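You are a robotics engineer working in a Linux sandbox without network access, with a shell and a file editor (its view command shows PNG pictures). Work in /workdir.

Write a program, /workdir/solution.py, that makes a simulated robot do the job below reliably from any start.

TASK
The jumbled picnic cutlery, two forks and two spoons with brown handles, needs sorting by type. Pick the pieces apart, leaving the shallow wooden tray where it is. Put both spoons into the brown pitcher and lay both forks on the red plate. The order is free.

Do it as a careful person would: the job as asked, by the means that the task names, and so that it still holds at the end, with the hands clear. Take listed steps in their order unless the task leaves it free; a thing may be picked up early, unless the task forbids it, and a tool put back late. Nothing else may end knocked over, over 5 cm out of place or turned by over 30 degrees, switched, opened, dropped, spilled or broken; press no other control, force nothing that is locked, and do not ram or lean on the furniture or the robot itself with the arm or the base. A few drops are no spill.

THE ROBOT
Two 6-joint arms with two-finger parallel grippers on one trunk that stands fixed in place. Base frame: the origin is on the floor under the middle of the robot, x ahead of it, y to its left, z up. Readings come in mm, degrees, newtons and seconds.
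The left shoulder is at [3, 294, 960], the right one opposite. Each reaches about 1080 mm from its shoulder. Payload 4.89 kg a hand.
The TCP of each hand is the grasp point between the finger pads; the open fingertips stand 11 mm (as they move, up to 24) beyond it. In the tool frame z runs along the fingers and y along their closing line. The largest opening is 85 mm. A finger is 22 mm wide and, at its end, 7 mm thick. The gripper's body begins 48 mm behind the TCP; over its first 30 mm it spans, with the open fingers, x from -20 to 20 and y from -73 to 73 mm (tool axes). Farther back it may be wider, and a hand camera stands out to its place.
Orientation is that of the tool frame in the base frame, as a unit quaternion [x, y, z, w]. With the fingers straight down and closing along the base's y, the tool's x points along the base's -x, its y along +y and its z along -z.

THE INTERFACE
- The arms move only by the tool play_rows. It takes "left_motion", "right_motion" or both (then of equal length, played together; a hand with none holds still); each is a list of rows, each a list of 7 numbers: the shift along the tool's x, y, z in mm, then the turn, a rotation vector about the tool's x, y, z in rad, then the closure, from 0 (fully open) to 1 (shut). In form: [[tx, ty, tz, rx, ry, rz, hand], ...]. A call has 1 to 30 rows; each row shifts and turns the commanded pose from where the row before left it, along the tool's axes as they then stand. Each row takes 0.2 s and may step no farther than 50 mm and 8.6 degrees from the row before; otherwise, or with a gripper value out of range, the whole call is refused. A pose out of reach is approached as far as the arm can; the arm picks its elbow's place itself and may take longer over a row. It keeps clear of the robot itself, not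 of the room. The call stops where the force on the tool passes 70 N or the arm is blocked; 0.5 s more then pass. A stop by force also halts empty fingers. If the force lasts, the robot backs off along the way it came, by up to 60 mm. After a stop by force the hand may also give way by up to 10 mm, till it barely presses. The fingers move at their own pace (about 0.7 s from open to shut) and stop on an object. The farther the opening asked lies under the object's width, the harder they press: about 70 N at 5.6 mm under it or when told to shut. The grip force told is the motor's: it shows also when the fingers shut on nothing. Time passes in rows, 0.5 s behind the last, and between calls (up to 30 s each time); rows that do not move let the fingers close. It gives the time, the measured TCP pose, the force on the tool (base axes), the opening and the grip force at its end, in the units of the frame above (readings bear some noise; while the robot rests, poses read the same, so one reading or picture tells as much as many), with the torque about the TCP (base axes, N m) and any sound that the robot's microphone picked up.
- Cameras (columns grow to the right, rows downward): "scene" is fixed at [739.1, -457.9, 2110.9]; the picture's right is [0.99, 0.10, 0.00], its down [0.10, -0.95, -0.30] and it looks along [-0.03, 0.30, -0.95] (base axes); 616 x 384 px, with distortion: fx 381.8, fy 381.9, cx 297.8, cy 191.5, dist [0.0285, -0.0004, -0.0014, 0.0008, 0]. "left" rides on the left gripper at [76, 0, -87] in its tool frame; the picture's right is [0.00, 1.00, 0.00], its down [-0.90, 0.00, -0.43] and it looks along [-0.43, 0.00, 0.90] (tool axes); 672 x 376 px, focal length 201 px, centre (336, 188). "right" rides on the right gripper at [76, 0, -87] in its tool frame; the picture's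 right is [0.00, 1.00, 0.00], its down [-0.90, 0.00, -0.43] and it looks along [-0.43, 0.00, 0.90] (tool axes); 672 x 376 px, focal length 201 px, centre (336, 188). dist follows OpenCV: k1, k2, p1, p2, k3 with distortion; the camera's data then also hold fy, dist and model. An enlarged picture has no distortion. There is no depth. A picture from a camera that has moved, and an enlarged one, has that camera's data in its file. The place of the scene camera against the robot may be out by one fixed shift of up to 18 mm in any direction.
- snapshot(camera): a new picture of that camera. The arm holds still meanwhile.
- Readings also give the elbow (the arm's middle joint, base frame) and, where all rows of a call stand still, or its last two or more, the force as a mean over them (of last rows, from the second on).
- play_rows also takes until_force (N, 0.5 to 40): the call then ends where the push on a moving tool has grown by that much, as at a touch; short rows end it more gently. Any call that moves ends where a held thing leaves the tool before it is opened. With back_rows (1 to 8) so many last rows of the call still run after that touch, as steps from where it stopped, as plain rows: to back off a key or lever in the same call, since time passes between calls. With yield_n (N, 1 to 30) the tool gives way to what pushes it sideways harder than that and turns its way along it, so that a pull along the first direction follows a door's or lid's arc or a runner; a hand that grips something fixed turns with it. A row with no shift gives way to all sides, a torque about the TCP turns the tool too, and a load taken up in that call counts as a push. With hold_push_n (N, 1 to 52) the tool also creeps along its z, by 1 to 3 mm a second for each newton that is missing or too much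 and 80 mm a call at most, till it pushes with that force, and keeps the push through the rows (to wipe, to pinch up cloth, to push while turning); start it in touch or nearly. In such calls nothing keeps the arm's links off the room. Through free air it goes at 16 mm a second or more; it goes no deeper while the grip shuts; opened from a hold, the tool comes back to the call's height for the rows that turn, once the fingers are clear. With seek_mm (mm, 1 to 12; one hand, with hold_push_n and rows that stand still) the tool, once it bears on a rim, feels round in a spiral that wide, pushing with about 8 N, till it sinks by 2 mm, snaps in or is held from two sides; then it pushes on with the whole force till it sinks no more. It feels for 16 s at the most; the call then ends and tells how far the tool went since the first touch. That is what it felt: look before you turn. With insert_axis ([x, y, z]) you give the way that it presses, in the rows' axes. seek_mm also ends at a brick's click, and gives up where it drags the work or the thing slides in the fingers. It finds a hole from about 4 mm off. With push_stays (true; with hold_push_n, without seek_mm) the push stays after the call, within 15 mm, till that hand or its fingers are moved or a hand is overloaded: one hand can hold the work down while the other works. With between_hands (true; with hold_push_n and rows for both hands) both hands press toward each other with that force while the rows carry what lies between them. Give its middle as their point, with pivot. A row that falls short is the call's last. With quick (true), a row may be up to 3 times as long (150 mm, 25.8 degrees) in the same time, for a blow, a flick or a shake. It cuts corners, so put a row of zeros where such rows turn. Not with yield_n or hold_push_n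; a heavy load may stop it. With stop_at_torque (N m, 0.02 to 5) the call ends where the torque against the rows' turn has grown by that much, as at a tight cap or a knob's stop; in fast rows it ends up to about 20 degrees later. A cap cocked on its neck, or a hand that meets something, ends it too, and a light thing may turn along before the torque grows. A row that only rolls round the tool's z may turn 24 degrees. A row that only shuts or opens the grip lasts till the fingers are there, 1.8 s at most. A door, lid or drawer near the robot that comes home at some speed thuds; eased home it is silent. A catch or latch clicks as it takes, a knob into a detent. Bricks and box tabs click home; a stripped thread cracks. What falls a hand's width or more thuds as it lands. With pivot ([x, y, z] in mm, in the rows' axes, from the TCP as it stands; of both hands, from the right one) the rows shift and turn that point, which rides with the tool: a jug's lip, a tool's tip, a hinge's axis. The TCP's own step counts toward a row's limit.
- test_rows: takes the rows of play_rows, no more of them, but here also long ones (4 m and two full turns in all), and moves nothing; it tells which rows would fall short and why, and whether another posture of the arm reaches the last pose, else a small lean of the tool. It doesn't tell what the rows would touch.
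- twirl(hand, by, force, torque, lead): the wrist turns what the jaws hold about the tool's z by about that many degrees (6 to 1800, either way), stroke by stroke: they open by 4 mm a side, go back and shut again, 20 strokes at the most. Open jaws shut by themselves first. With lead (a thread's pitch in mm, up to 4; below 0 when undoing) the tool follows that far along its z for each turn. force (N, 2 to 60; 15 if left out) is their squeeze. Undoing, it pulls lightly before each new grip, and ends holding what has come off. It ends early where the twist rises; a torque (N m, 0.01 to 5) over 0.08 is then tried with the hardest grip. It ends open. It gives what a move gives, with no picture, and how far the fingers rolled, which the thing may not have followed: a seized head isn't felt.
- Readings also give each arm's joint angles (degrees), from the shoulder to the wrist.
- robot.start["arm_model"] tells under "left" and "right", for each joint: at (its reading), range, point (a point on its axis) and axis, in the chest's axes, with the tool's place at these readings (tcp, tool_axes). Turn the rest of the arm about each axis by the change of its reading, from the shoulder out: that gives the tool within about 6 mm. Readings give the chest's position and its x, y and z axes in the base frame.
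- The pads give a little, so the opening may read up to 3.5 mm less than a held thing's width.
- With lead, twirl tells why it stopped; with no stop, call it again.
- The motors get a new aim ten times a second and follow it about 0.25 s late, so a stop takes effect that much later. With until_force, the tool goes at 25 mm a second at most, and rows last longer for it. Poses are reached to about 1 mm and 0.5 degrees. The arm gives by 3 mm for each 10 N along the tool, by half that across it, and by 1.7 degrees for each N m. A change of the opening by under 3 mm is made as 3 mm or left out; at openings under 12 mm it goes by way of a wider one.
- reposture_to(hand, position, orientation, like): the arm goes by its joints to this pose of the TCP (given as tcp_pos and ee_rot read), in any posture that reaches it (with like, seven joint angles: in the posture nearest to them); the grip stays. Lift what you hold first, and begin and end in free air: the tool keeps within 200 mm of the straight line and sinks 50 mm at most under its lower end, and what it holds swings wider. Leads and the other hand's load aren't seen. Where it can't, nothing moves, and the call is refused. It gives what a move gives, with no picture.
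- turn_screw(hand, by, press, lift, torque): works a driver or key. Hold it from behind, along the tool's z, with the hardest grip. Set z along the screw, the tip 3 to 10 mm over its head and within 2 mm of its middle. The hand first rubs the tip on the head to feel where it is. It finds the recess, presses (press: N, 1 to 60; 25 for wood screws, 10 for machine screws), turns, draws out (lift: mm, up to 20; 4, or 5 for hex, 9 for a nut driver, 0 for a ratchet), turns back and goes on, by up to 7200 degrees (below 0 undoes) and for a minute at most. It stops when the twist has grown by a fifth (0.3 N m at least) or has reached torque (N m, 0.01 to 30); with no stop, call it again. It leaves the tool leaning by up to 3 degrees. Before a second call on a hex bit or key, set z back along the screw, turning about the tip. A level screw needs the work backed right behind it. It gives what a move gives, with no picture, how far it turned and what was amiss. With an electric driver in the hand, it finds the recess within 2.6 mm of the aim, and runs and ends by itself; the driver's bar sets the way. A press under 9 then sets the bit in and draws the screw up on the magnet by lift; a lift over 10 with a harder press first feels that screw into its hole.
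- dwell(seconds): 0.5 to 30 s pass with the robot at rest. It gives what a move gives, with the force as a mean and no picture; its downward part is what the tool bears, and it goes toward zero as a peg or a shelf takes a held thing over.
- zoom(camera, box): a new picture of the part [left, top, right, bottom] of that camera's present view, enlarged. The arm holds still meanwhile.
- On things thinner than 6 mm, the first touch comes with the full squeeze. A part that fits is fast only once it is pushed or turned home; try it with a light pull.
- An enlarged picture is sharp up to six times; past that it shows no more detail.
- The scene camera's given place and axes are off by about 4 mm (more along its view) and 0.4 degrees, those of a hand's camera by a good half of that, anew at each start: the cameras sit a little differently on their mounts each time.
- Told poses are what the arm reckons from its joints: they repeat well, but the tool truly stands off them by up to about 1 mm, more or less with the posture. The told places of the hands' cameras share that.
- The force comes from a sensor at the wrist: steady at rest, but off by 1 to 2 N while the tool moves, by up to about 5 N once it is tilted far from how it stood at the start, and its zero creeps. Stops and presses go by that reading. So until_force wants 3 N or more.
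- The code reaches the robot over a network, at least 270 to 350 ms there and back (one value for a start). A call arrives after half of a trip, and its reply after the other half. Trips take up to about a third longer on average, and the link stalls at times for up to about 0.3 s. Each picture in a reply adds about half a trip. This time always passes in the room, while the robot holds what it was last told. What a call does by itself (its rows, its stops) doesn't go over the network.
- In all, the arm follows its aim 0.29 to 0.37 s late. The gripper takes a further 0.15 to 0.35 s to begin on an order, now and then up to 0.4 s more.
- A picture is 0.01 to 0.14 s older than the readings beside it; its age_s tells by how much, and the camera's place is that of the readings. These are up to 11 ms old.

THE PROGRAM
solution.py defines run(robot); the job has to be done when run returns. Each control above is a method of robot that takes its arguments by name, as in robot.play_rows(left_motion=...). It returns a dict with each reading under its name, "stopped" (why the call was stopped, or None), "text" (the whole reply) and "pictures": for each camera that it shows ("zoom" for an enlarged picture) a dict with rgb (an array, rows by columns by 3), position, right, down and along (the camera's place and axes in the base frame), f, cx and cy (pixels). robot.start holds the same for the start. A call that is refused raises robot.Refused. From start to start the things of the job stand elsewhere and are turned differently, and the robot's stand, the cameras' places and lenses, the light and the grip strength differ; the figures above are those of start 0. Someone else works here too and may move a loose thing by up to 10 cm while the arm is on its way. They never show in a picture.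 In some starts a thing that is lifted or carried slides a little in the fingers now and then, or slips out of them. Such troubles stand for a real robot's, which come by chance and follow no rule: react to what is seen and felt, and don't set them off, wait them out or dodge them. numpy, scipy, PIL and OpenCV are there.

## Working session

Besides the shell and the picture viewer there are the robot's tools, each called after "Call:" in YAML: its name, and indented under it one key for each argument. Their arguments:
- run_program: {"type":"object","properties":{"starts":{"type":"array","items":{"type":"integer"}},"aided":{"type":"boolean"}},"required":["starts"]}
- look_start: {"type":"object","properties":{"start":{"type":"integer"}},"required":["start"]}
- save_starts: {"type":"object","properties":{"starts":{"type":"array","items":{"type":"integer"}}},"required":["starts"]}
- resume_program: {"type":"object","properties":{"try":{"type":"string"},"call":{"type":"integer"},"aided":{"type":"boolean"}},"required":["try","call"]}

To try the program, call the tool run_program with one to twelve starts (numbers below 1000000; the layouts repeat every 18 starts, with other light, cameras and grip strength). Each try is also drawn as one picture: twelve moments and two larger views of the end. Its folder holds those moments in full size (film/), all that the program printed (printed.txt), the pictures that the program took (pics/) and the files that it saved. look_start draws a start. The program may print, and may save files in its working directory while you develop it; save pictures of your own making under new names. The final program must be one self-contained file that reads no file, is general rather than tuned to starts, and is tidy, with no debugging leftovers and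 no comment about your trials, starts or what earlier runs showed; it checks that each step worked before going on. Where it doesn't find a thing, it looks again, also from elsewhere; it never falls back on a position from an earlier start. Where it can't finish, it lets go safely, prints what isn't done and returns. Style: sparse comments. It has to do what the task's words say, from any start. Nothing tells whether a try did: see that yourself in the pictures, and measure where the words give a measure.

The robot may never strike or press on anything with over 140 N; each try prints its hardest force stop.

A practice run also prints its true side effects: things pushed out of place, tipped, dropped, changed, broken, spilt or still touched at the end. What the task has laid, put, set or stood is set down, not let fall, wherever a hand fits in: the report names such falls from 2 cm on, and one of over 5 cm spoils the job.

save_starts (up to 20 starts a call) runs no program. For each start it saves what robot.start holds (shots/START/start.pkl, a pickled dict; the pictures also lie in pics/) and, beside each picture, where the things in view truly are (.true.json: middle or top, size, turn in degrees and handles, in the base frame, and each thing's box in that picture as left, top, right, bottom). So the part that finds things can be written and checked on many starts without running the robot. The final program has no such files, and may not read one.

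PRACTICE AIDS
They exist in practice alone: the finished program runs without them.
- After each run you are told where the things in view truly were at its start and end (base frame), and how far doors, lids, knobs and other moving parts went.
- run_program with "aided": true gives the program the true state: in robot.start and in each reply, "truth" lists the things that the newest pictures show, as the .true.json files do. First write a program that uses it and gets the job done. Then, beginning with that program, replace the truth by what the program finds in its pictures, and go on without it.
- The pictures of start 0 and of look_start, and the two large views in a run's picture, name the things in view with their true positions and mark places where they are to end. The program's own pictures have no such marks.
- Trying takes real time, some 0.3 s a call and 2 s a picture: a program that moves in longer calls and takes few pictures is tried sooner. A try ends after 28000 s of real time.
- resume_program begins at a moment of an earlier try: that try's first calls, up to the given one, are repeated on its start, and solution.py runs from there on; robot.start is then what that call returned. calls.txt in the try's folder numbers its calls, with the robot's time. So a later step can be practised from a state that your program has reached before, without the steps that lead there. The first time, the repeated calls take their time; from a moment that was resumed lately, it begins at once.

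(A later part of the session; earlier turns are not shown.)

Call:
run_program:
  starts: [0,1,2,3,4,5,6,7]
  aided: true

```text
start 0: the program ran to its end; ended at 1055 s after 447 calls; force stops 0; side effects: none; picture: runs/014_start0/film.png
truly, at the start (base frame, mm): spoon middle [824.0, -67.0, 918.0], turned 21.0 degrees; brown pitcher middle [1015.0, 90.0, 985.0], turned -43.0 degrees; spoon middle [820.0, -136.0, 918.0], turned 22.0 degrees; fork middle [824.0, -66.0, 908.0], turned -3.0 degrees; enamel plate middle [878.0, -399.0, 903.0], turned -166.0 degrees; fork middle [820.0, -136.0, 908.0], turned -3.0 degrees
truly, at the end (base frame, mm): spoon middle [801.0, -127.0, 908.0], turned 156.0 degrees; brown pitcher middle [1015.0, 90.0, 985.0], turned -43.0 degrees; spoon middle [1026.0, 94.0, 987.0], turned -170.0 degrees; fork middle [825.0, -66.0, 908.0], turned -3.0 degrees; enamel plate middle [878.0, -399.0, 903.0], turned -166.0 degrees; fork middle [869.0, -419.0, 913.0], turned -23.0 degrees; front left burner knob middle [630.0, -559.0, 905.0], turned to 0.0 degrees (shut 0.0, open 160.0)
truly, parts that move: pan cabinet drawer slides from 0 (shut) to 395 (open) mm: 0 at the start, 0 to 0 on the way, 0 at the end; front left burner knob turns from 0 (shut) to 160 (open) degrees: 0 at the start, 0 to 0 on the way, 0 at the end; back left burner knob turns from 0 (shut) to 160 (open) degrees: 0 at the start, 0 to 0 on the way, 0 at the end; linen cabinet top drawer slides from 0 (shut) to 395 (open) mm: 61 at the start, 61 to 61 on the way, 61 at the end
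Setback: the spoon left the fingers.
Setback: the spoon is not where it was.
Setback: no pose of the arm suits the next move.
Setback: no pose of the arm suits the next move.
Setback: no pose of the arm suits the next move.
Setback: no pose of the arm suits the next move.
Setback: no pose of the arm suits the next move.
Setback: no pose of the arm suits the next move.
Setback: no pose of the arm suits the next move.
Setback: no pose of the arm suits the next move.
Setback: no pose of the arm suits the next move.
Setback: no pose of the arm suits the next move.
Setback: no pose of the arm suits the next move.
Not done: 1 of the two spoons not seen in the pitcher.
Not done: 2 of the two forks not seen on the plate.

start 1: the program ran to its end; ended at 829 s after 381 calls; force stops 0; side effects: fork was dropped, not set down; fork was let fall 7 cm into its place; picture: runs/014_start1/film.png
truly, at the start (base frame, mm): spoon middle [825.0, 108.0, 925.0], turned 23.0 degrees; brown pitcher middle [1011.0, 272.0, 992.0], turned -41.0 degrees; spoon middle [824.0, 39.0, 925.0], turned 24.0 degrees; fork middle [825.0, 109.0, 915.0], turned -1.0 degrees; enamel plate middle [879.0, -201.0, 910.0], turned -179.0 degrees; fork middle [823.0, 39.0, 915.0], turned -1.0 degrees
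truly, at the end (base frame, mm): spoon middle [990.0, 295.0, 977.0], turned -150.0 degrees; brown pitcher middle [1011.0, 272.0, 992.0], turned -41.0 degrees; spoon middle [997.0, 142.0, 914.0], turned 128.0 degrees; fork middle [875.0, -224.0, 921.0], turned -10.0 degrees; enamel plate middle [879.0, -201.0, 910.0], turned -179.0 degrees; fork middle [883.0, -179.0, 921.0], turned -10.0 degrees; back left burner knob middle [646.0, -470.0, 912.0], turned to 0.0 degrees (shut 0.0, open 160.0); front left burner knob middle [648.0, -390.0, 912.0], turned to 0.0 degrees (shut 0.0, open 160.0)
truly, parts that move: back left burner knob turns from 0 (shut) to 160 (open) degrees: 0 at the start, 0 to 0 on the way, 0 at the end; front left burner knob turns from 0 (shut) to 160 (open) degrees: 0 at the start, 0 to 0 on the way, 0 at the end; pan cabinet drawer slides from 0 (shut) to 395 (open) mm: 0 at the start, 0 to 0 on the way, 0 at the end; linen cabinet top drawer slides from 0 (shut) to 395 (open) mm: 47.7 at the start, 47.7 to 47.7 on the way, 47.7 at the end
Setback: the spoon left the fingers.
Setback: the fork left the fingers.
Setback: no pose of the arm suits the next move.
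Setback: no pose of the arm suits the next move.
Setback: there is no place to look from.
Setback: there is no place to look from.
Setback: no pose of the arm suits the next move.
Setback: no pose of the arm suits the next move.
Setback: no pose of the arm suits the next move.
Setback: no pose of the arm suits the next move.
Not done: 1 of the two spoons not seen in the pitcher.

start 2: the program ran to its end; ended at 612 s after 286 calls; force stops 0; side effects: none; picture: runs/014_start2/film.png
truly, at the start (base frame, mm): spoon middle [746.0, 14.0, 915.0], turned 27.0 degrees; brown pitcher middle [922.0, 188.0, 982.0], turned -38.0 degrees; spoon middle [749.0, -55.0, 915.0], turned 27.0 degrees; fork middle [746.0, 15.0, 904.0], turned 2.0 degrees; enamel plate middle [894.0, -268.0, 900.0], turned -176.0 degrees; fork middle [748.0, -55.0, 904.0], turned 2.0 degrees
truly, at the end (base frame, mm): spoon middle [897.0, 211.0, 966.0], turned -57.0 degrees; brown pitcher middle [922.0, 188.0, 982.0], turned -38.0 degrees; spoon middle [782.0, 198.0, 984.0], turned -7.0 degrees; fork middle [889.0, -288.0, 910.0], turned -15.0 degrees; enamel plate middle [894.0, -268.0, 900.0], turned -176.0 degrees; fork middle [899.0, -246.0, 910.0], turned -14.0 degrees; front left burner knob middle [599.0, -494.0, 902.0], turned to 0.0 degrees (shut 0.0, open 160.0); back left burner knob middle [602.0, -574.0, 902.0], turned to 0.0 degrees (shut 0.0, open 160.0)
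truly, parts that move: pan cabinet drawer slides from 0 (shut) to 395 (open) mm: 0 at the start, 0 to 0 on the way, 0 at the end; front left burner knob turns from 0 (shut) to 160 (open) degrees: 0 at the start, 0 to 0 on the way, 0 at the end; back left burner knob turns from 0 (shut) to 160 (open) degrees: 0 at the start, 0 to 0 on the way, 0 at the end; linen cabinet top drawer slides from 0 (shut) to 395 (open) mm: 0 at the start, 0 to 0 on the way, 0 at the end
Setback: the spoon left the fingers.
Setback: the spoon left the fingers.
Not done: 1 of the two spoons not seen in the pitcher.

start 3: the program ran to its end; ended at 347 s after 157 calls; force stops 0; side effects: none; picture: runs/014_start3/film.png
truly, at the start (base frame, mm): spoon middle [750.0, 64.0, 918.0], turned 28.0 degrees; brown pitcher middle [923.0, 241.0, 985.0], turned -37.0 degrees; spoon middle [754.0, -5.0, 918.0], turned 28.0 degrees; fork middle [750.0, 65.0, 907.0], turned 3.0 degrees; enamel plate middle [850.0, -267.0, 903.0], turned 90.0 degrees; fork middle [754.0, -5.0, 907.0], turned 3.0 degrees
truly, at the end (base frame, mm): spoon middle [941.0, 235.0, 990.0], turned 176.0 degrees; brown pitcher middle [923.0, 241.0, 985.0], turned -37.0 degrees; spoon middle [901.0, 262.0, 969.0], turned -148.0 degrees; fork middle [856.0, -245.0, 912.0], turned -14.0 degrees; enamel plate middle [849.0, -267.0, 903.0], turned 90.0 degrees; fork middle [846.0, -288.0, 913.0], turned -14.0 degrees; front left burner knob middle [611.0, -447.0, 905.0], turned to 0.0 degrees (shut 0.0, open 160.0); back left burner knob middle [615.0, -526.0, 905.0], turned to 0.0 degrees (shut 0.0, open 160.0)
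truly, parts that move: front left burner knob turns from 0 (shut) to 160 (open) degrees: 0 at the start, 0 to 0 on the way, 0 at the end; back left burner knob turns from 0 (shut) to 160 (open) degrees: 0 at the start, 0 to 0 on the way, 0 at the end; pan cabinet drawer slides from 0 (shut) to 395 (open) mm: 0 at the start, 0 to 0 on the way, 0 at the end; linen cabinet top drawer slides from 0 (shut) to 395 (open) mm: 0 at the start, 0 to 0 on the way, 0 at the end
Setback: the spoon left the fingers.
Setback: the fork left the fingers.
Both spoons are in the pitcher and both forks lie on the plate.

start 4: the program ran to its end; ended at 420 s after 194 calls; force stops 0; side effects: none; picture: runs/014_start4/film.png
truly, at the start (base frame, mm): spoon middle [764.0, 35.0, 910.0], turned 23.0 degrees; brown pitcher middle [950.0, 199.0, 977.0], turned -41.0 degrees; spoon middle [763.0, -34.0, 910.0], turned 24.0 degrees; fork middle [764.0, 37.0, 899.0], turned -1.0 degrees; enamel plate middle [766.0, -298.0, 895.0], turned 11.0 degrees; fork middle [762.0, -33.0, 899.0], turned -1.0 degrees
truly, at the end (base frame, mm): spoon middle [953.0, 229.0, 968.0], turned -160.0 degrees; brown pitcher middle [965.0, 218.0, 977.0], turned -45.0 degrees; spoon middle [944.0, 244.0, 964.0], turned -156.0 degrees; fork middle [770.0, -277.0, 905.0], turned -14.0 degrees; enamel plate middle [766.0, -298.0, 895.0], turned 11.0 degrees; fork middle [761.0, -319.0, 905.0], turned -15.0 degrees; front left burner knob middle [586.0, -463.0, 897.0], turned to 0.0 degrees (shut 0.0, open 160.0); back left burner knob middle [585.0, -543.0, 897.0], turned to 0.0 degrees (shut 0.0, open 160.0)
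truly, parts that move: front left burner knob turns from 0 (shut) to 160 (open) degrees: 0 at the start, 0 to 0 on the way, 0 at the end; back left burner knob turns from 0 (shut) to 160 (open) degrees: 0 at the start, 0 to 0 on the way, 0 at the end; pan cabinet drawer slides from 0 (shut) to 395 (open) mm: 0 at the start, 0 to 0 on the way, 0 at the end; linen cabinet top drawer slides from 0 (shut) to 395 (open) mm: 0 at the start, 0 to 0 on the way, 0 at the end
Setback: the pitcher has been moved.
Setback: the spoon did not reach the pitcher's floor.
Setback: the pitcher has been moved.
Setback: the fork left the fingers.
Both spoons are in the pitcher and both forks lie on the plate.

start 5: the program ran to its end; ended at 402 s after 176 calls; force stops 0; side effects: none; picture: runs/014_start5/film.png
truly, at the start (base frame, mm): spoon middle [788.0, -13.0, 911.0], turned 24.0 degrees; brown pitcher middle [972.0, 152.0, 978.0], turned -41.0 degrees; spoon middle [787.0, -82.0, 911.0], turned 24.0 degrees; fork middle [787.0, -12.0, 900.0], turned -1.0 degrees; enamel plate middle [840.0, -352.0, 897.0], turned 97.0 degrees; fork middle [786.0, -82.0, 900.0], turned -1.0 degrees
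truly, at the end (base frame, mm): spoon middle [955.0, 182.0, 968.0], turned 179.0 degrees; brown pitcher middle [972.0, 152.0, 978.0], turned -41.0 degrees; spoon middle [950.0, 165.0, 966.0], turned 171.0 degrees; fork middle [832.0, -373.0, 907.0], turned -21.0 degrees; enamel plate middle [840.0, -352.0, 897.0], turned 97.0 degrees; fork middle [848.0, -331.0, 907.0], turned -20.0 degrees; front left burner knob middle [614.0, -512.0, 898.0], turned to 0.0 degrees (shut 0.0, open 160.0); back left burner knob middle [613.0, -592.0, 898.0], turned to 0.0 degrees (shut 0.0, open 160.0)
truly, parts that move: pan cabinet drawer slides from 0 (shut) to 395 (open) mm: 32.4 at the start, 32.4 to 32.4 on the way, 32.4 at the end; front left burner knob turns from 0 (shut) to 160 (open) degrees: 0 at the start, 0 to 0 on the way, 0 at the end; back left burner knob turns from 0 (shut) to 160 (open) degrees: 0 at the start, 0 to 0 on the way, 0 at the end; linen cabinet top drawer slides from 0 (shut) to 395 (open) mm: 0 at the start, 0 to 0 on the way, 0 at the end
Both spoons are in the pitcher and both forks lie on the plate.

start 6: the program ran to its end; ended at 396 s after 174 calls; force stops 0; side effects: none; picture: runs/014_start6/film.png
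truly, at the start (base frame, mm): spoon middle [758.0, -38.0, 920.0], turned 23.0 degrees; brown pitcher middle [943.0, 125.0, 987.0], turned -41.0 degrees; spoon middle [758.0, -108.0, 920.0], turned 24.0 degrees; fork middle [758.0, -38.0, 909.0], turned -1.0 degrees; enamel plate middle [729.0, -361.0, 905.0], turned 155.0 degrees; fork middle [757.0, -108.0, 909.0], turned -1.0 degrees
truly, at the end (base frame, mm): spoon middle [943.0, 172.0, 994.0], turned 8.0 degrees; brown pitcher middle [943.0, 125.0, 987.0], turned -41.0 degrees; spoon middle [950.0, 120.0, 990.0], turned 167.0 degrees; fork middle [738.0, -341.0, 915.0], turned -20.0 degrees; enamel plate middle [729.0, -361.0, 905.0], turned 155.0 degrees; fork middle [723.0, -381.0, 915.0], turned -20.0 degrees; front left burner knob middle [584.0, -538.0, 907.0], turned to 0.0 degrees (shut 0.0, open 160.0); back left burner knob middle [583.0, -618.0, 907.0], turned to 0.0 degrees (shut 0.0, open 160.0)
truly, parts that move: pan cabinet drawer slides from 0 (shut) to 395 (open) mm: 0 at the start, 0 to 0 on the way, 0 at the end; front left burner knob turns from 0 (shut) to 160 (open) degrees: 0 at the start, 0 to 0 on the way, 0 at the end; back left burner knob turns from 0 (shut) to 160 (open) degrees: 0 at the start, 0 to 0 on the way, 0 at the end; linen cabinet top drawer slides from 0 (shut) to 395 (open) mm: 0 at the start, 0 to 0 on the way, 0 at the end
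Setback: the fork is not where it was.
Both spoons are in the pitcher and both forks lie on the plate.

start 7: the program ran to its end; ended at 361 s after 159 calls; force stops 0; side effects: none; picture: runs/014_start7/film.png
truly, at the start (base frame, mm): spoon middle [824.0, 50.0, 917.0], turned 27.0 degrees; brown pitcher middle [998.0, 226.0, 984.0], turned -37.0 degrees; spoon middle [827.0, -19.0, 917.0], turned 28.0 degrees; fork middle [823.0, 51.0, 906.0], turned 3.0 degrees; enamel plate middle [798.0, -265.0, 902.0], turned 83.0 degrees; fork middle [827.0, -19.0, 906.0], turned 3.0 degrees
truly, at the end (base frame, mm): spoon middle [977.0, 257.0, 975.0], turned -14.0 degrees; brown pitcher middle [998.0, 226.0, 984.0], turned -37.0 degrees; spoon middle [969.0, 242.0, 968.0], turned -19.0 degrees; fork middle [793.0, -286.0, 912.0], turned -13.0 degrees; enamel plate middle [798.0, -265.0, 902.0], turned 84.0 degrees; fork middle [803.0, -242.0, 912.0], turned -13.0 degrees
truly, parts that move: pan cabinet drawer slides from 0 (shut) to 395 (open) mm: 45.8 at the start, 45.8 to 45.8 on the way, 45.8 at the end; linen cabinet top drawer slides from 0 (shut) to 395 (open) mm: 75.3 at the start, 75.3 to 75.3 on the way, 75.3 at the end; front left burner knob turns from 0 (shut) to 160 (open) degrees: 0 at the start, 0 to 0 on the way, 0 at the end; back left burner knob turns from 0 (shut) to 160 (open) degrees: 0 at the start, 0 to 0 on the way, 0 at the end
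Setback: the fork is not where it was.
Both spoons are in the pitcher and both forks lie on the plate.
```

```bash
cd /workdir && grep -v '# pic' runs/014_start0/out.txt | cut -c1-330 | head -150
```

```text
FAULTS 0 [('spoon', 'drop', 0.35)]
> survey t=0
  = find_vessel pitcher pitcher[ 998.2  111.7 1077.1] h-0.0 p0.0 r-0 s0.97
  = find_vessel plate plate[ 880.7 -400.2  907.8] h-0.0 p0.0 r0 s0.95 err[ 3. -1.  5.]
  = find_vessel tray tray[ 823.6 -101.9  918. ] h-3.0 p-0.0 r0 s0.76
> inspect [ 824. -102.  918.] t=5
  > park left t=5
  = find_vessel tray tray[ 821.8 -102.1  918. ] h-3.2 p-0.0 r-0 s0.85
  = find_pieces [spoon[ 820.3 -137.2  916.5] h22.8 p2.6 r3 s0.88 err[ 0. -1. -2.]; spoon[824.7 -66.4 915.4] h20.6 p3.7 r-0 s0.74 err[ 1.  1. -3.]; fork[823.5 -67.  905.9] h-3.0 p-0.3 r-5 s0.78 err[-0. -1. -2.]; fork[ 815.2 -133.1  925.5] h-4.0 p9.4 r7 s0.69 err[-5.  3. 17.]]
= choose_grasp Grasp(left lean45 side0 p[760. -91. 941.] open30 room2.3)
> pick spoon[824.7 -66.4 915.4] h20.6 p3.7 r-0 s0.74 err[ 1.  1. -3.] Grasp(left lean45 side0 p[760. -91. 941.] open30 room2.3) t=21
  > park right t=21
  = measure spoon[825.1 -66.8 916.4] h21.1 p3.8 r1 s0.90 err[ 1.  0. -2.] last [96. 98. 96. 83.] counter 892.1
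  ~ follow {'until_force': 4} False off [ 0.1  0.1 -0.4] F [-1.0, 2.4, -2.3]
FAULT ('spoon', 'drop', 0.35)
= check_load left [37.6  0.2 71.4] droop 41.2 s0.95 w17.9
> put_in_pitcher left t=61
  DROP at [ 778.  -27. 1190.]
  !! put_in_pitcher Trouble('the spoon left the fingers')
> back_off t=70
> inspect [ 823. -102.  919.] t=72
  = find_vessel tray tray[ 822.  -102.8  919.1] h-3.2 p-0.0 r-0 s0.89
  = find_pieces [spoon[ 820.7 -137.2  917.4] h22.1 p3.6 r3 s0.93 err[ 1. -1. -1.]; fork[ 818.7 -137.   904.4] h-2.7 p-3.8 r-1 s0.78 err[-1. -1. -4.]; fork[825.1 -67.3 904.5] h-3.4 p-1.2 r-0 s0.70 err[ 0. -1. -3.]; spoon[741.4 -12.  926. ] h115.4 p-9.5 r7 s0.69 err[ 0. -3.  2.]]
> inspect [ 833.   16. 1149.] t=80
  = find_pieces [spoon[739.7  -9.7 928.7] h104.3 p-6.0 r-5 s0.77 err[-1. -1.  5.]; fork[824.7 -67.2 905.8] h-3.6 p-0.3 r-3 s0.84 err[-0. -1. -2.]; fork[ 819.2 -135.4  910.3] h-4.1 p0.7 r11 s0.66 err[-1.  1.  2.]]
= choose_grasp Grasp(left lean45 side0 p[ 750. -166.  940.] open26 room3.7)
> pick spoon[ 820.7 -137.2  917.4] h22.1 p3.6 r3 s0.93 err[ 1. -1. -1.] Grasp(left lean45 side0 p[ 750. -166.  940.] open26 room3.7) t=87
  = measure spoon[ 821.1 -136.6  918. ] h21.8 p4.3 r3 s0.91 err[ 1. -1. -0.] last [95. 98. 95. 87.] counter 892.3
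  ~ follow {'until_force': 4} False off [-0.7  0.1 -0.1] F [-0.9, 1.8, -2.8]
= check_load left [39.9 -0.  69.6] droop 40.4 s0.00 w18.4
> put_in_pitcher left t=109
  = check_load left [40.3 -0.4 69.9] droop 40.4 s1.02 w17.9
  = find_vessel pitcher pitcher[ 991.4  111.  1077.3] h0.0 p0.0 r-0 s0.93
  > lower_into_pitcher left [[[ 956.   95. 1274.]; M]; [[ 970.   92. 1189.]; M]; [[ 977.   91. 1145.]; M]; [[ 984.   89. 1105.]; M]; [[ 984.   89. 1075.]; M]] t=122
    = find_vessel pitcher pitcher[ 991.8  110.4 1077.3] h0.0 p0.0 r-0 s0.96
    = find_vessel pitcher pitcher[ 992.   110.4 1077.3] h-0.0 p0.0 r-0 s0.97
    = find_vessel pitcher pitcher[ 996.1  110.2 1077.3] h-0.0 p0.0 r-0 s0.91
    ~ follow {'until_force': 3} True off [-0.9  0.  11.1] F [-1.1, 1.1, -2.1]
  = let_go 
> look_into_pitcher t=149
  = find_vessel pitcher pitcher[ 994.6  109.2 1077.3] h0.0 p-0.0 r-0 s0.99
  = find_leaning [spoon[1024.2   91.9  987.3] h-169.9 p66.3 r4 s0.99 err[-2. -2.  0.]]
> inspect [ 822. -102.  919.] t=156
  = find_vessel tray tray[ 821.8 -102.8  919.3] h-3.2 p-0.0 r-0 s0.88
  = find_pieces [fork[ 818.2 -135.3  910.6] h-4.6 p1.5 r1 s0.81 err[-2.  1.  3.]; spoon[740.3  -7.7 919.7] h102.4 p-4.2 r1 s0.76 err[ 0.  1. -4.]; fork[825.7 -66.5 901.5] h-4.0 p-2.5 r0 s0.83 err[ 1. -0. -7.]]
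= choose_grasp None
= choose_grasp Grasp(right lean25 side0 p[ 790. -133.  931.] open30 room17.5)
> pick fork[ 818.2 -135.3  910.6] h-4.6 p1.5 r1 s0.81 err[-2.  1.  3.] Grasp(right lean25 side0 p[ 790. -133.  931.] open30 room17.5) t=163
  > park left t=163
  = measure fork[ 819.2 -135.8  909.3] h-3.8 p-1.0 r-1 s0.85 err[-1.  0.  1.] last [88. 98. 89. 96.] counter 892.9
  ~ follow {'until_force': 4} True off [-0.5 -0.1  3.9] F [-0.1, 0.3, 1.8]
= check_load right [16.3  0.1 30.1] droop 66.5 s0.80 w17.9
> lay_on_plate right t=211
  = check_load right [17.2  0.2 30.1] droop 64.3 s0.84 w17.9
  = find_vessel plate plate[ 877.5 -399.5  910.9] h-0.0 p0.0 r-0 s0.98 err[-1. -1.  8.]
  ~ follow {'until_force': 3} True off [-0.4 -0.4 16.5] F [-0.1, 0.0, 0.5]
  = find_vessel plate plate[ 877.1 -399.7  910.9] h-0.0 p0.0 r-0 s0.98 err[-1. -1.  8.]
  = let_go 
> inspect [ 877. -400.  911.] t=228
  = find_vessel plate plate[ 876.8 -399.2  910.9] h0.0 p0.0 r0 s0.97 err[-1. -0.  8.]
  = find_pieces [fork[ 868.3 -420.7  911. ] h-23.1 p-1.0 r-4 s0.91 err[-1. -2. -2.]]
> inspect [ 822. -102.  920.] t=234
  = find_vessel tray tray[ 821.  -102.1  919.9] h-3.1 p-0.0 r-0 s0.84
  = find_pieces [spoon[739.6  -7.1 923.2] h100.9 p-3.2 r3 s0.75 err[-0.  2. -1.]; fork[823.1 -64.9 911.4] h-5.0 p2.9 r-4 s0.79 err[-2.  1.  3.]]
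= choose_grasp Grasp(left lean-24 side0 p[743. -25. 942.] open30 room3.3)
> pick spoon[739.6  -7.1 923.2] h100.9 p-3.2 r3 s0.75 err[-0.  2. -1.] Grasp(left lean-24 side0 p[743. -25. 942.] open30 room3.3) t=242
  > park right t=242
  !! measure Trouble('the spoon is not where it was')
  !! pick Trouble('the spoon is not where it was')
> back_off t=272
> inspect [ 821. -102.  920.] t=275
  = find_vessel tray tray[ 821.6 -103.   919.9] h-3.2 p0.0 r-0 s0.88
  = find_pieces [spoon[740.3  -8.4 919.9] h101.7 p-4.6 r2 s0.75 err[ 0.  1. -4.]; fork[825.5 -67.  903.7] h-3.8 p-1.1 r0 s0.86 err[ 1. -1. -4.]]
= choose_grasp Grasp(left lean-12 side0 p[745. -32. 937.] open30 room4.3)
> pick spoon[740.3  -8.4 919.9] h101.7 p-4.6 r2 s0.75 err[ 0.  1. -4.] Grasp(left lean-12 side0 p[745. -32. 937.] open30 room4.3) t=285
  = measure spoon[740.6  -9.4 922.5] h101.9 p-3.7 r-5 s0.63 err[ 1. -0. -2.] last [89. 99. 87. 36.] counter 892.8
  ~ follow {'until_force': 4} False off [ 0.5 -0.3 -0.3] F [-0.7, -0.4, 0.9]
= check_load left [36.7 -0.3  9.1] droop 105.1 s0.80 w17.9
> lay_in_tray left t=313
  ~ follow {'until_force': 3} True off [-0.1 -0.5 14.8] F [-0.6, -0.1, 0.6]
  = let_go 
> inspect [ 822. -102.  920.] t=328
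  = find_vessel tray tray[ 821.7 -102.7  919.8] h-3.2 p0.0 r-0 s0.88
  = find_pieces [fork[825.1 -66.8 903.6] h-3.7 p-1.8 r-3 s0.82 err[ 0. -1. -4.]; spoon[ 795.8 -100.9  907. ] h178.3 p1.5 r1 s0.81 err[-0.  0. -1.]]
= choose_grasp Grasp(left lean-24 side0 p[ 824. -102.  929.] open26 room4.4)
> pick spoon[ 795.8 -100.9  907. ] h178.3 p1.5 r1 s0.81 err[-0.  0. -1.] Grasp(left lean-24 side0 p[ 824. -102.  929.] open26 room4.4) t=340
  = measure spoon[ 796.1 -100.4  907. ] h177.4 p1.5 r1 s0.77 err[ 0.  1. -1.] last [91. 99. 97. 48.] counter 892.8
  ~ follow {'until_force': 4} True off [0.1 0.4 3.3] F [-1.2, 0.3, -0.7]
= check_load left [35.6  0.3  8.7] droop 112.4 s0.80 w17.9
> lay_in_tray left t=369
  ~ follow {'until_force': 3} True off [ 0.8 -0.4 15.1] F [-0.5, 0.5, -0.3]
  = let_go 
> inspect [ 821. -101.  920.] t=382
  = find_vessel tray tray[ 821.6 -103.   919.8] h-3.2 p-0.0 r-0 s0.89
  = find_pieces [fork[824.9 -67.1 903.2] h-3.7 p-2.1 r-1 s0.84 err[-0. -1. -5.]; spoon[ 796.2 -128.1  907.2] h-164.9 p1.3 r-1 s0.81 err[-1. -3. -1.]]
= choose_grasp Grasp(left lean-24 side0 p[ 824. -121.  929.] open30 room21.2)
> pick spoon[ 796.2 -128.1  907.2] h-164.9 p1.3 r-1 s0.81 err[-1. -3. -1.] Grasp(left lean-24 side0 p[ 824. -121.  929.] open30 room21.2) t=395
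  = measure spoon[ 796.2 -124.9  906.4] h-163.2 p1.6 r-3 s0.72 err[-1.  0. -2.] last [92. 97. 97. 49.] counter 891.2
  ~ follow {'until_force': 4} True off [-0.4 -0.2  4.6] F [-0.7, 0.5, 0.0]
= check_load left [35.1  0.3  9.3] droop 112.0 s0.80 w17.9
> lay_in_tray left t=425
  ~ follow {'until_force': 3} True off [ 0.4 -0.6 16.3] F [-0.5, 0.6, -1.2]
  = let_go 
> inspect [ 824. -102.  918.] t=438
  = find_vessel tray tray[ 822.1 -102.9  918.2] h-3.2 p-0.0 r-0 s0.88
  = find_pieces [fork[824.7 -67.3 904.7] h-3.5 p-1.2 r-2 s0.89 err[-0. -1. -3.]; spoon[ 798.  -127.5  907.2] h-163.0 p0.8 r-0 s0.88 err[-1. -2. -1.]]
= choose_grasp Grasp(left lean25 side180 p[ 825. -119.  929.] open30 room20.0)
> pick spoon[ 798.  -127.5  907.2] h-163.0 p0.8 r-0 s0.88 err[-1. -2. -1.] Grasp(left lean25 side180 p[ 825. -119.  929.] open30 room20.0) t=451
  = measure spoon[ 799.  -126.7  909.5] h-162.5 p-2.3 r9 s0.92 err[-0. -1.  1.] last [90. 99. 42. 84.] counter 892.0
  ~ follow {'until_force': 4} True off [-0.  -0.7  4.2] F [-0.8, 1.4, -0.5]
= check_load left [-33.5   0.    5.9] droop -117.5 s0.00 w17.9
> lay_in_tray left t=475
  ~ follow {'until_force': 3} True off [ 0.1 -0.5 18.9] F [-0.5, 1.0, -1.9]
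  = let_go 
> inspect [ 822. -102.  919.] t=487
  = find_vessel tray tray[ 821.9 -102.8  919. ] h-3.2 p-0.0 r-0 s0.89
  = find_pieces [spoon[ 794.7 -127.5  906.6] h-163.5 p1.0 r1 s0.89 err[-0. -2. -1.]; fork[824.9 -67.1 904.3] h-3.6 p-1.5 r-1 s0.88 err[-0. -1. -4.]]
= choose_grasp Grasp(left lean-24 side0 p[ 822. -119.  929.] open30 room19.6)
> pick spoon[ 794.7 -127.5  906.6] h-163.5 p1.0 r1 s0.89 err[-0. -2. -1.] Grasp(left lean-24 side0 p[ 822. -119.  929.] open30 room19.6) t=494
  = measure spoon[ 794.7 -125.8  906.5] h-163.4 p1.5 r3 s0.71 err[-0.  0. -1.] last [91. 98. 97. 47.] counter 891.0
  ~ follow {'until_force': 4} True off [-0.4 -0.2  5.1] F [-0.2, 1.1, -0.6]
= check_load left [35.   0.5  9.4] droop 112.0 s0.81 w17.9
> lay_in_tray left t=524
  ~ follow {'until_force': 3} True off [ 0.6  0.3 16.6] F [-0.9, 0.1, -1.4]
  = let_go 
> inspect [ 824. -102.  918.] t=538
  = find_vessel tray tray[ 821.8 -102.8  918. ] h-3.2 p-0.0 r-0 s0.89
  = find_pieces [spoon[ 798.2 -126.9  906.5] h156.4 p1.3 r4 s0.88 err[-1. -1. -2.]; fork[825.1 -66.9 903.1] h-3.7 p-1.5 r-1 s0.85 err[ 0. -1. -5.]]
= choose_grasp Grasp(left lean-24 side0 p[ 824. -138.  929.] open30 room26.9)
> pick spoon[ 798.2 -126.9  906.5] h156.4 p1.3 r4 s0.88 err[-1. -1. -2.] Grasp(left lean-24 side0 p[ 824. -138.  929.] open30 room26.9) t=549
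  = measure spoon[ 799.  -125.2  906.6] h156.8 p1.5 r-1 s0.77 err[ 0.  1. -1.] last [93. 98. 96. 47.] counter 891.8
  ~ follow {'until_force': 4} True off [0.7 0.4 4.4] F [-0.9, 0.4, -0.7]
= check_load left [36.2  0.4  9.2] droop 112.2 s0.82 w17.9
> lay_in_tray left t=577
  ~ follow {'until_force': 3} True off [ 0.5 -0.5 15.6] F [-1.1, 0.3, 0.3]
  = let_go 
> inspect [ 824. -103.  919.] t=589
  = find_vessel tray tray[ 822.1 -102.9  918.8] h-3.2 p-0.0 r-0 s0.89
  = find_pieces [spoon[ 798.1 -128.6  907.3] h156.4 p1.3 r6 s0.86 err[-1. -2. -1.]; fork[825.4 -67.  903.4] h-3.8 p-1.5 r-2 s0.85 err[ 0. -1. -5.]]
= choose_grasp Grasp(left lean-24 side0 p[ 824. -140.  930.] open30 room25.3)
> pick spoon[ 798.1 -128.6  907.3] h156.4 p1.3 r6 s0.86 err[-1. -2. -1.] Grasp(left lean-24 side0 p[ 824. -140.  930.] open30 room25.3) t=599
  = measure spoon[ 798.8 -127.1  906.4] h156.8 p1.7 r1 s0.67 err[-0. -0. -2.] last [90. 99. 96. 44.] counter 891.9
  ~ follow {'until_force': 4} True off [0.1 0.1 4.3] F [-0.9, 0.5, -0.1]
= check_load left [35.5  0.3  9.2] droop 112.0 s0.82 w17.9
> lay_in_tray left t=627
  ~ follow {'until_force': 3} True off [ 1.  -0.3 16. ] F [-0.9, 0.4, -0.6]
  = let_go 
> inspect [ 824. -103.  919.] t=640
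  = find_vessel tray tray[ 822.1 -103.   918.9] h-3.2 p-0.0 r-0 s0.89
  = find_pieces [spoon[ 798.6 -129.3  906.7] h157.0 p0.5 r4 s0.88 err[-0. -2. -1.]; fork[825.7 -66.6 902.2] h-4.1 p-2.3 r0 s0.84 err[ 1. -1. -6.]]
```

View /workdir/runs/014_start0/film.png

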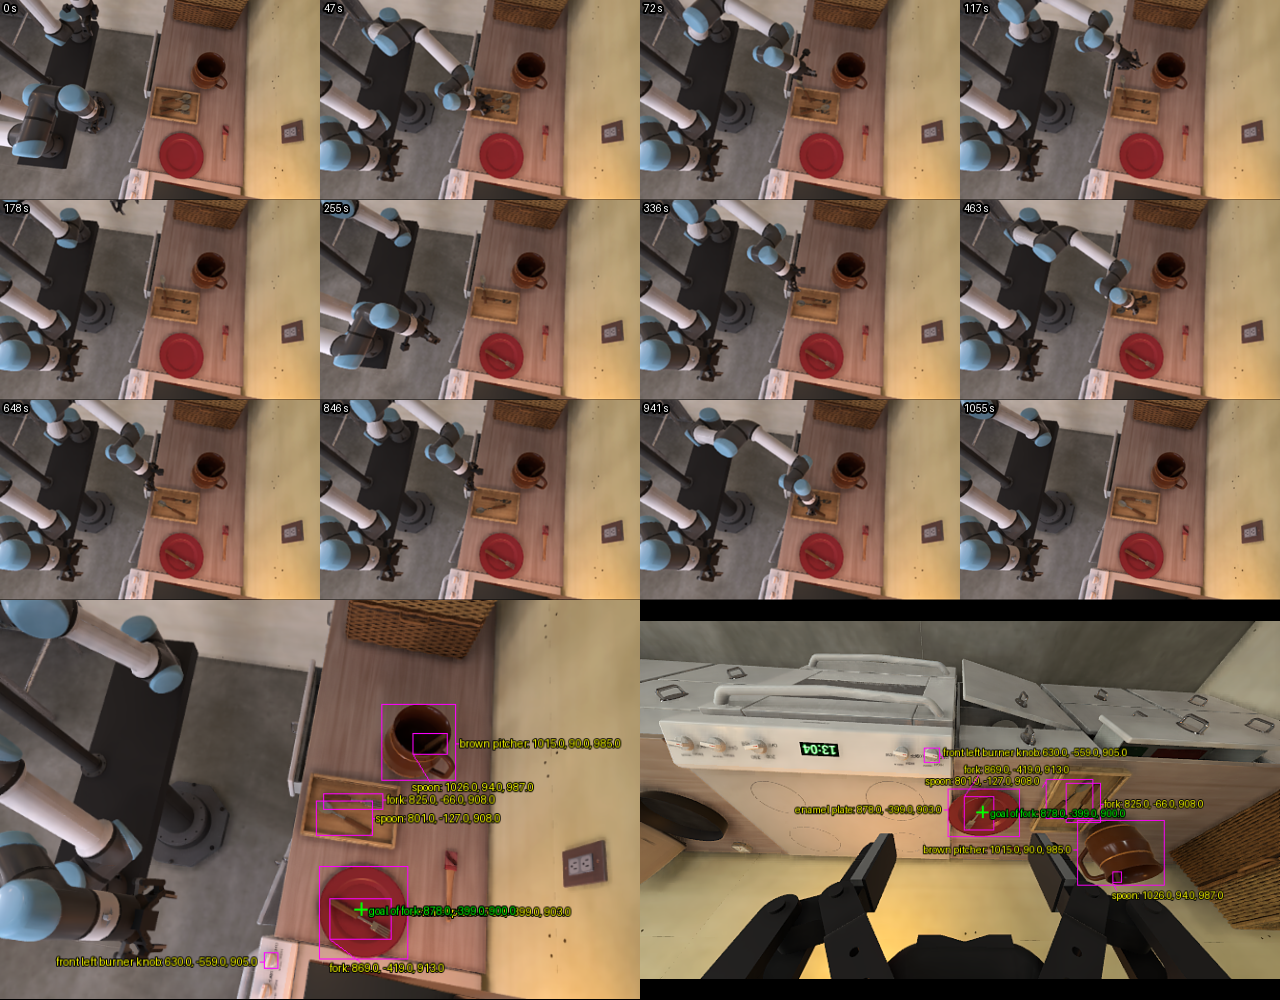

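```bash
cd /workdir && grep -v '# pic' runs/014_start0/out.txt | cut -c1-260 | tail -n +205 | head -60; echo ======; grep -v '# pic' runs/014_start1/out.txt | cut -c1-300 | sed -n '14,30p;60,150p'
```

```text
= check_load left [30.5  0.1 13.4] droop 103.9 s0.82 w17.9
> lay_in_tray left t=813
  !! lay_in_tray Trouble('no pose of the arm suits the next move')
> back_off t=813
= check_load left [31.   0.5 12.6] droop 104.7 s0.83 w17.9
> lay_in_tray left t=818
  !! lay_in_tray Trouble('no pose of the arm suits the next move')
> back_off t=818
= check_load left [34.2  0.6 12.3] droop 111.8 s0.78 w17.9
> lay_in_tray left t=822
  ~ follow {'until_force': 3} True off [ 0.8  0.2 13.8] F [-0.6, 1.0, -0.6]
  = let_go 
> inspect [ 823. -102.  919.] t=836
  = find_vessel tray tray[ 822.  -103.1  919.4] h-3.2 p-0.0 r-0 s0.88
  = find_pieces [spoon[ 794.6 -127.2  906.3] h-163.2 p1.1 r0 s0.85 err[-0. -2. -2.]; fork[825.5 -67.3 903.3] h-3.5 p-1.4 r-0 s0.87 err[ 1. -1. -5.]]
= choose_grasp Grasp(left lean-24 side0 p[ 822. -119.  929.] open30 room18.7)
> pick spoon[ 794.6 -127.2  907. ] h-163.2 p1.1 r0 s0.85 err[-0. -2. -1.] Grasp(left lean-24 side0 p[ 822. -119.  929.] open30 room18.7) t=849
  = measure spoon[ 794.6 -125.2  906.5] h-163.0 p1.5 r1 s0.72 err[-0. -0. -1.] last [90. 97. 97. 51.] counter 891.1
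  ~ follow {'until_force': 4} True off [0.2 0.1 4.9] F [-0.4, 0.9, -0.8]
= check_load left [35.3  0.3  9.5] droop 111.8 s0.79 w17.9
> lay_in_tray left t=879
  ~ follow {'until_force': 3} True off [-0.  -0.  17.1] F [-0.8, 0.3, -1.0]
  = let_go 
> inspect [ 824. -102.  918.] t=892
  = find_vessel tray tray[ 822.6 -103.1  918.1] h-3.2 p-0.0 r-0 s0.89
  = find_pieces [spoon[ 798.  -126.8  906.3] h156.3 p1.5 r3 s0.84 err[-1. -2. -2.]; fork[826.1 -67.1 902.1] h-3.7 p-2.0 r1 s0.85 err[ 1. -1. -6.]]
= choose_grasp Grasp(left lean-24 side0 p[ 824. -138.  929.] open30 room27.1)
> pick spoon[ 798.  -126.8  906.3] h156.3 p1.5 r3 s0.84 err[-1. -2. -2.] Grasp(left lean-24 side0 p[ 824. -138.  929.] open30 room27.1) t=902
  = measure spoon[ 798.4 -125.2  906.5] h156.8 p1.7 r1 s0.74 err[-1. -0. -2.] last [92. 99. 97. 50.] counter 891.8
  ~ follow {'until_force': 4} True off [ 0.4 -0.8  4.3] F [-0.9, 0.6, -0.8]
= check_load left [36.   0.6  8.8] droop 112.4 s0.80 w17.9
> lay_in_tray left t=930
  ~ follow {'until_force': 3} True off [ 0.7 -0.4 15.8] F [-1.6, 0.3, -0.3]
  = let_go 
> inspect [ 824. -103.  919.] t=943
  = find_vessel tray tray[ 822.3 -103.1  918.8] h-3.2 p-0.0 r-0 s0.89
  = find_pieces [spoon[ 798.  -129.   907.8] h156.5 p1.0 r6 s0.87 err[-1. -1. -0.]; fork[825.8 -66.6 902.7] h-4.1 p-1.9 r-2 s0.83 err[ 1. -1. -5.]]
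= choose_grasp Grasp(left lean-24 side0 p[ 824. -140.  930.] open30 room25.1)
> pick spoon[ 798.  -129.   907.8] h156.5 p1.0 r6 s0.87 err[-1. -1. -0.] Grasp(left lean-24 side0 p[ 824. -140.  930.] open30 room25.1) t=953
  = measure spoon[ 798.5 -127.3  906.8] h156.9 p1.4 r1 s0.73 err[-1.  1. -1.] last [89. 99. 96. 49.] counter 892.0
  ~ follow {'until_force': 4} True off [ 0.2 -0.1  4. ] F [-0.5, 0.4, -0.4]
= check_load left [35.3  0.3  9.1] droop 112.2 s0.80 w17.9
> lay_in_tray left t=981
  ~ follow {'until_force': 3} True off [ 0.9 -0.2 16.1] F [-1.2, 0.9, 0.0]
  = let_go 
> inspect [ 824. -103.  919.] t=994
  = find_vessel tray tray[ 822.4 -103.1  919. ] h-3.2 p-0.0 r-0 s0.89
  = find_pieces [fork[825.9 -66.8 902.6] h-4.3 p-1.8 r-5 s0.85 err[ 1. -1. -5.]; spoon[ 798.4 -128.6  907.5] h156.2 p1.3 r6 s0.86 err[-1. -2. -1.]]
= choose_grasp Grasp(left lean-24 side0 p[ 824. -140.  930.] open30 room25.3)
> pick spoon[ 798.4 -128.6  907.5] h156.2 p1.3 r6 s0.86 err[-1. -2. -1.] Grasp(left lean-24 side0 p[ 824. -140.  930.] open30 room25.3) t=1004
  = measure spoon[ 798.9 -126.8  906.7] h156.7 p1.5 r1 s0.73 err[-0.  0. -1.] last [90. 99. 96. 49.] counter 891.9
  ~ follow {'until_force': 4} True off [-0.4 -0.2  4.1] F [-0.9, 0.5, -0.6]
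= check_load left [28.   0.6 18.7] droop 98.9 s0.81 w17.9
> lay_in_tray left t=1031
  !! lay_in_tray Trouble('no pose of the arm suits the next move')
> back_off t=1031
= check_load left [28.5  0.6 18.1] droop 99.2 s0.82 w17.9
> lay_in_tray left t=1037
  !! lay_in_tray Trouble('no pose of the arm suits the next move')
> back_off t=1037
======
FAULT ('spoon', 'drop', 0.7)
= check_load left [37.6 -0.7 71. ] droop 40.7 s0.98 w18.0
> put_in_pitcher left t=44
  DROP at [ 804.  193. 1238.]
  !! put_in_pitcher Trouble('the spoon left the fingers')
> back_off t=58
> inspect [826.  75. 927.] t=59
  = find_vessel tray tray[826.2  75.1 927.4] h-1.0 p-0.0 r0 s0.96
  = find_pieces [fork[825.7  41.5 912.5] h-2.1 p-1.1 r1 s0.86 err[ 3.  2. -2.]; spoon[827.2 109.6 924.3] h23.8 p3.0 r2 s0.86 err[ 2.  2. -1.]; fork[827.2 110.5 912.1] h-0.8 p-1.0 r0 s0.90 err[ 2.  1. -3.]]
> inspect [ 832.  226. 1171.] t=68
  = find_pieces [spoon[827.2 110.2 923.5] h24.0 p2.8 r4 s0.92 err[ 2.  2. -2.]; fork[827.2 110.4 910.8] h-0.5 p-1.6 r0 s0.91 err[ 2.  1. -4.]]
= choose_grasp Grasp(left lean45 side0 p[750.  76. 943.] open26 room3.6)
> pick spoon[827.2 110.2 923.5] h24.0 p2.8 r4 s0.92 err[ 2.  2. -2.] Grasp(left lean45 side0 p[750.  76. 943.] open26 room3.6) t=76
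  = measure spoon[826.5 109.6 926.2] h23.7 p4.3 r2 s0.91 err[1. 2. 1.] last [98. 99. 97. 76.] counter 899.9
  ~ follow {'until_force': 4} False off [-0.5  0.1  0.4] F [1.0, 0.7, -0.5]
= check_load left [44.9 -0.1 75.5] droop 40.5 s0.97 w18.0
> put_in_pitcher left t=99
  = find_vessel plate plate[ 878.2 -203.2  919. ] h0.0 p0.0 r-0 s0.98 err[-1. -2.  9.]
  = find_pieces [fork[ 894.9 -212.5  915.2] h-5.4 p-4.5 r-2 s0.94 err[-0. -3. -1.]]
= choose_grasp Grasp(right lean25 side0 p[ 867. -210.  936.] open30 room128.0)
> pick fork[ 894.9 -212.5  918.5] h-5.4 p-4.5 r-2 s0.94 err[-0. -3.  2.] Grasp(right lean25 side0 p[ 867. -210.  936.] open30 room128.0) t=215
  = measure fork[ 894.4 -210.7  919. ] h-5.6 p-3.7 r1 s0.98 err[-1. -1.  3.] last [100. 100. 100.  97.] counter 901.0
  ~ follow {'until_force': 4} False off [ 0.3 -0.5  0.3] F [0.5, 2.5, 1.2]
= check_load right [20.3  0.6 23.1] droop 67.7 s0.87 w18.0
> lay_on_plate right t=237
  = check_load right [20.7  0.4 23.2] droop 67.7 s0.87 w18.0
  = find_vessel plate plate[ 878.7 -202.9  919. ] h0.0 p0.0 r-0 s0.99 err[-0. -2.  9.]
  ~ follow {'until_force': 3} True off [ 0.6  0.2 17.7] F [0.9, 2.1, 0.1]
  = find_vessel plate plate[ 877.8 -202.9  919. ] h0.0 p-0.0 r-0 s0.95 err[-1. -2.  9.]
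  = let_go 
> inspect [ 878. -203.  919.] t=253
  = find_vessel plate plate[ 878.1 -203.   919. ] h0.0 p0.0 r-0 s0.98 err[-1. -2.  9.]
  = find_pieces [fork[ 874.4 -226.   920.7] h-10.1 p-0.3 r-4 s0.92 err[-1. -2. -0.]]
> inspect [824.  71. 928.] t=259
  = find_vessel tray tray[824.3  70.9 928. ] h-1.4 p-0.0 r-0 s0.95
  = find_pieces [fork[824.3  37.8 913.1] h-2.8 p-0.2 r-0 s0.86 err[ 1. -1. -2.]]
> inspect [ 895. -213.  918.] t=267
  = find_vessel plate plate[ 878.2 -203.1  919. ] h0.0 p0.0 r-0 s0.98 err[-1. -2.  9.]
  = find_pieces [fork[ 874.4 -225.8  922.3] h-10.4 p0.6 r-5 s0.91 err[-1. -2.  1.]]
= choose_grasp Grasp(right lean25 side0 p[796.  39. 938.] open30 room31.2)
> pick fork[824.3  37.8 916.7] h-2.8 p-0.2 r-0 s0.86 err[ 1. -1.  2.] Grasp(right lean25 side0 p[796.  39. 938.] open30 room31.2) t=274
  = measure fork[824.1  38.5 916.6] h-2.0 p-1.6 r-1 s0.89 err[ 1. -0.  2.] last [92. 99. 82. 97.] counter 899.8
  ~ follow {'until_force': 4} True off [-0.   0.2  4.5] F [0.6, 2.2, 0.7]
= check_load right [16.6 -0.2 30.3] droop 64.4 s0.84 w18.0
> lay_on_plate right t=298
  = check_load right [16.5  0.5 30. ] droop 64.4 s0.88 w18.0
  = find_vessel plate plate[ 879.7 -201.7  917.8] h-0.0 p0.0 r0 s0.99 err[ 1. -1.  8.]
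  ~ follow {'until_force': 3} True off [-0.7 -0.2 16. ] F [1.0, 1.9, 0.3]
  = find_vessel plate plate[ 878.8 -201.1  917.8] h0.0 p0.0 r0 s0.99 err[-0. -0.  8.]
  = let_go 
> inspect [ 879. -201.  918.] t=315
  = find_vessel plate plate[ 878.9 -202.9  917.8] h0.0 p-0.0 r-0 s0.98 err[-0. -2.  8.]
  = find_pieces [fork[ 874.9 -226.1  919.8] h-10.3 p-0.6 r-4 s0.96 err[-0. -2. -1.]; fork[ 883.1 -181.8  920.8] h-10.4 p0.3 r3 s0.94 err[ 0. -3. -0.]]
> inspect [824.  72. 927.] t=321
  = find_vessel tray tray[824.9  71.2 926.8] h-1.4 p-0.0 r-0 s0.95
  = find_pieces []
> look_into_pitcher t=329
  > park right t=329
  = find_vessel pitcher pitcher[ 990.1  292.8 1084.8] h0.0 p-0.0 r-0 s0.99
  = find_leaning [spoon[990.7 295.3 975.9] h-148.6 p45.8 r1 s0.95 err[ 1.  0. -1.]]
> inspect [ 879. -203.  918.] t=353
  = find_vessel plate plate[ 881.7 -199.   917.8] h0.0 p-0.0 r-0 s0.99 err[3. 2. 8.]
  = find_pieces [fork[ 885.7 -178.1  919.1] h-9.9 p-0.6 r5 s0.95 err[ 3.  1. -2.]; fork[ 877.9 -222.6  918.9] h-9.9 p-0.7 r-3 s0.92 err[ 3.  1. -2.]]
> search t=361
  > survey t=361
    = find_vessel pitcher pitcher[ 988.6  294.  1085.9] h-0.0 p0.0 r0 s0.95
    = find_vessel plate plate[ 878.7 -197.7  918.5] h-0.0 p0.0 r0 s0.98 err[-0.  3.  8.]
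    = find_vessel tray tray[824.1  75.2 927.7] h-1.1 p-0.0 r0 s0.89
  = find_pieces [fork[ 875.7 -221.8  920.4] h-9.9 p0.7 r-6 s0.92 err[ 1.  2. -1.]; fork[ 883.3 -177.1  921.1] h-9.7 p0.8 r-0 s0.88 err[0. 2. 0.]]
  = find_pieces [fork[ 883.5 -177.   921.3] h-9.8 p0.8 r-0 s0.90 err[0. 2. 0.]; spoon[ 634.6 -125.1  901.5] h-96.3 p-3.3 r2 s0.59 err[-362. -267.  -13.]]
  = find_pieces [fork[641.   35.4 930.9] h-88.6 p2.7 r2 s0.58 err[-242.  214.   10.]]
  = find_pieces []
  = find_pieces [fork[ 875.6 -221.3  920.9] h-9.9 p0.7 r-5 s0.92 err[ 1.  3. -0.]; fork[ 883.  -176.6  921.4] h-9.6 p0.7 r0 s0.92 err[-0.  2.  0.]]
  = find_pieces [fork[ 883.  -176.7  921.5] h-9.7 p0.7 r-0 s0.91 err[-0.  2.  0.]]
  = find_pieces [spoon[994.2 143.6 919.8] h122.0 p1.8 r1 s0.69 err[-3.  2.  6.]]
  = find_pieces []
  = find_pieces []
  = find_pieces []
  = find_pieces [spoon[995.2 143.2 919. ] h128.6 p-4.2 r2 s0.75 err[-2.  1.  5.]]
  = find_pieces []
  > inspect [995. 143. 919.] t=379
    > park right t=379
    = find_pieces [spoon[999.2 143.7 912.5] h127.0 p-1.7 r46 s0.68 err[ 2.  2. -2.]]
  > inspect [ 635. -125.  901.] t=426
    = find_pieces []
  > inspect [641.  35. 931.] t=434
    = find_pieces []
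= choose_grasp None
> drag spoon[999.2 143.7 912.5] h127.0 p-1.7 r46 s0.68 err[ 2.  2. -2.] t=442
  !! drag Trouble('no pose of the arm suits the next move')
> back_off t=442
> inspect [824.  75. 928.] t=449
  = find_vessel tray tray[826.1  75.2 927.7] h-0.9 p-0.0 r0 s0.96
  = find_pieces []
= choose_grasp None
> drag spoon[999.2 143.7 912.5] h127.0 p-1.7 r46 s0.68 err[ 2.  2. -2.] t=455
  !! drag Trouble('no pose of the arm suits the next move')
> back_off t=455
> inspect [826.  75. 928.] t=462
  = find_vessel tray tray[826.   75.4 927.7] h-1.0 p-0.0 r0 s0.96
  = find_pieces []
> look_into_pitcher t=467
  = find_vessel pitcher pitcher[ 989.6  293.  1085.7] h0.0 p-0.0 r-0 s0.99
  = find_leaning [spoon[990.1 295.5 976.8] h-148.6 p45.8 r1 s0.97 err[ 0.  0. -0.]]
> inspect [ 879. -198.  918.] t=474
  = find_vessel plate plate[ 881.3 -199.   918.7] h0.0 p-0.0 r-0 s0.99 err[2. 2. 9.]
  = find_pieces [fork[ 876.8 -222.2  921.6] h-9.8 p-0.1 r-3 s0.94 err[2. 2. 1.]; fork[ 885.2 -178.   920.4] h-9.8 p-0.2 r3 s0.91 err[ 2.  1. -1.]]
> search t=482
```

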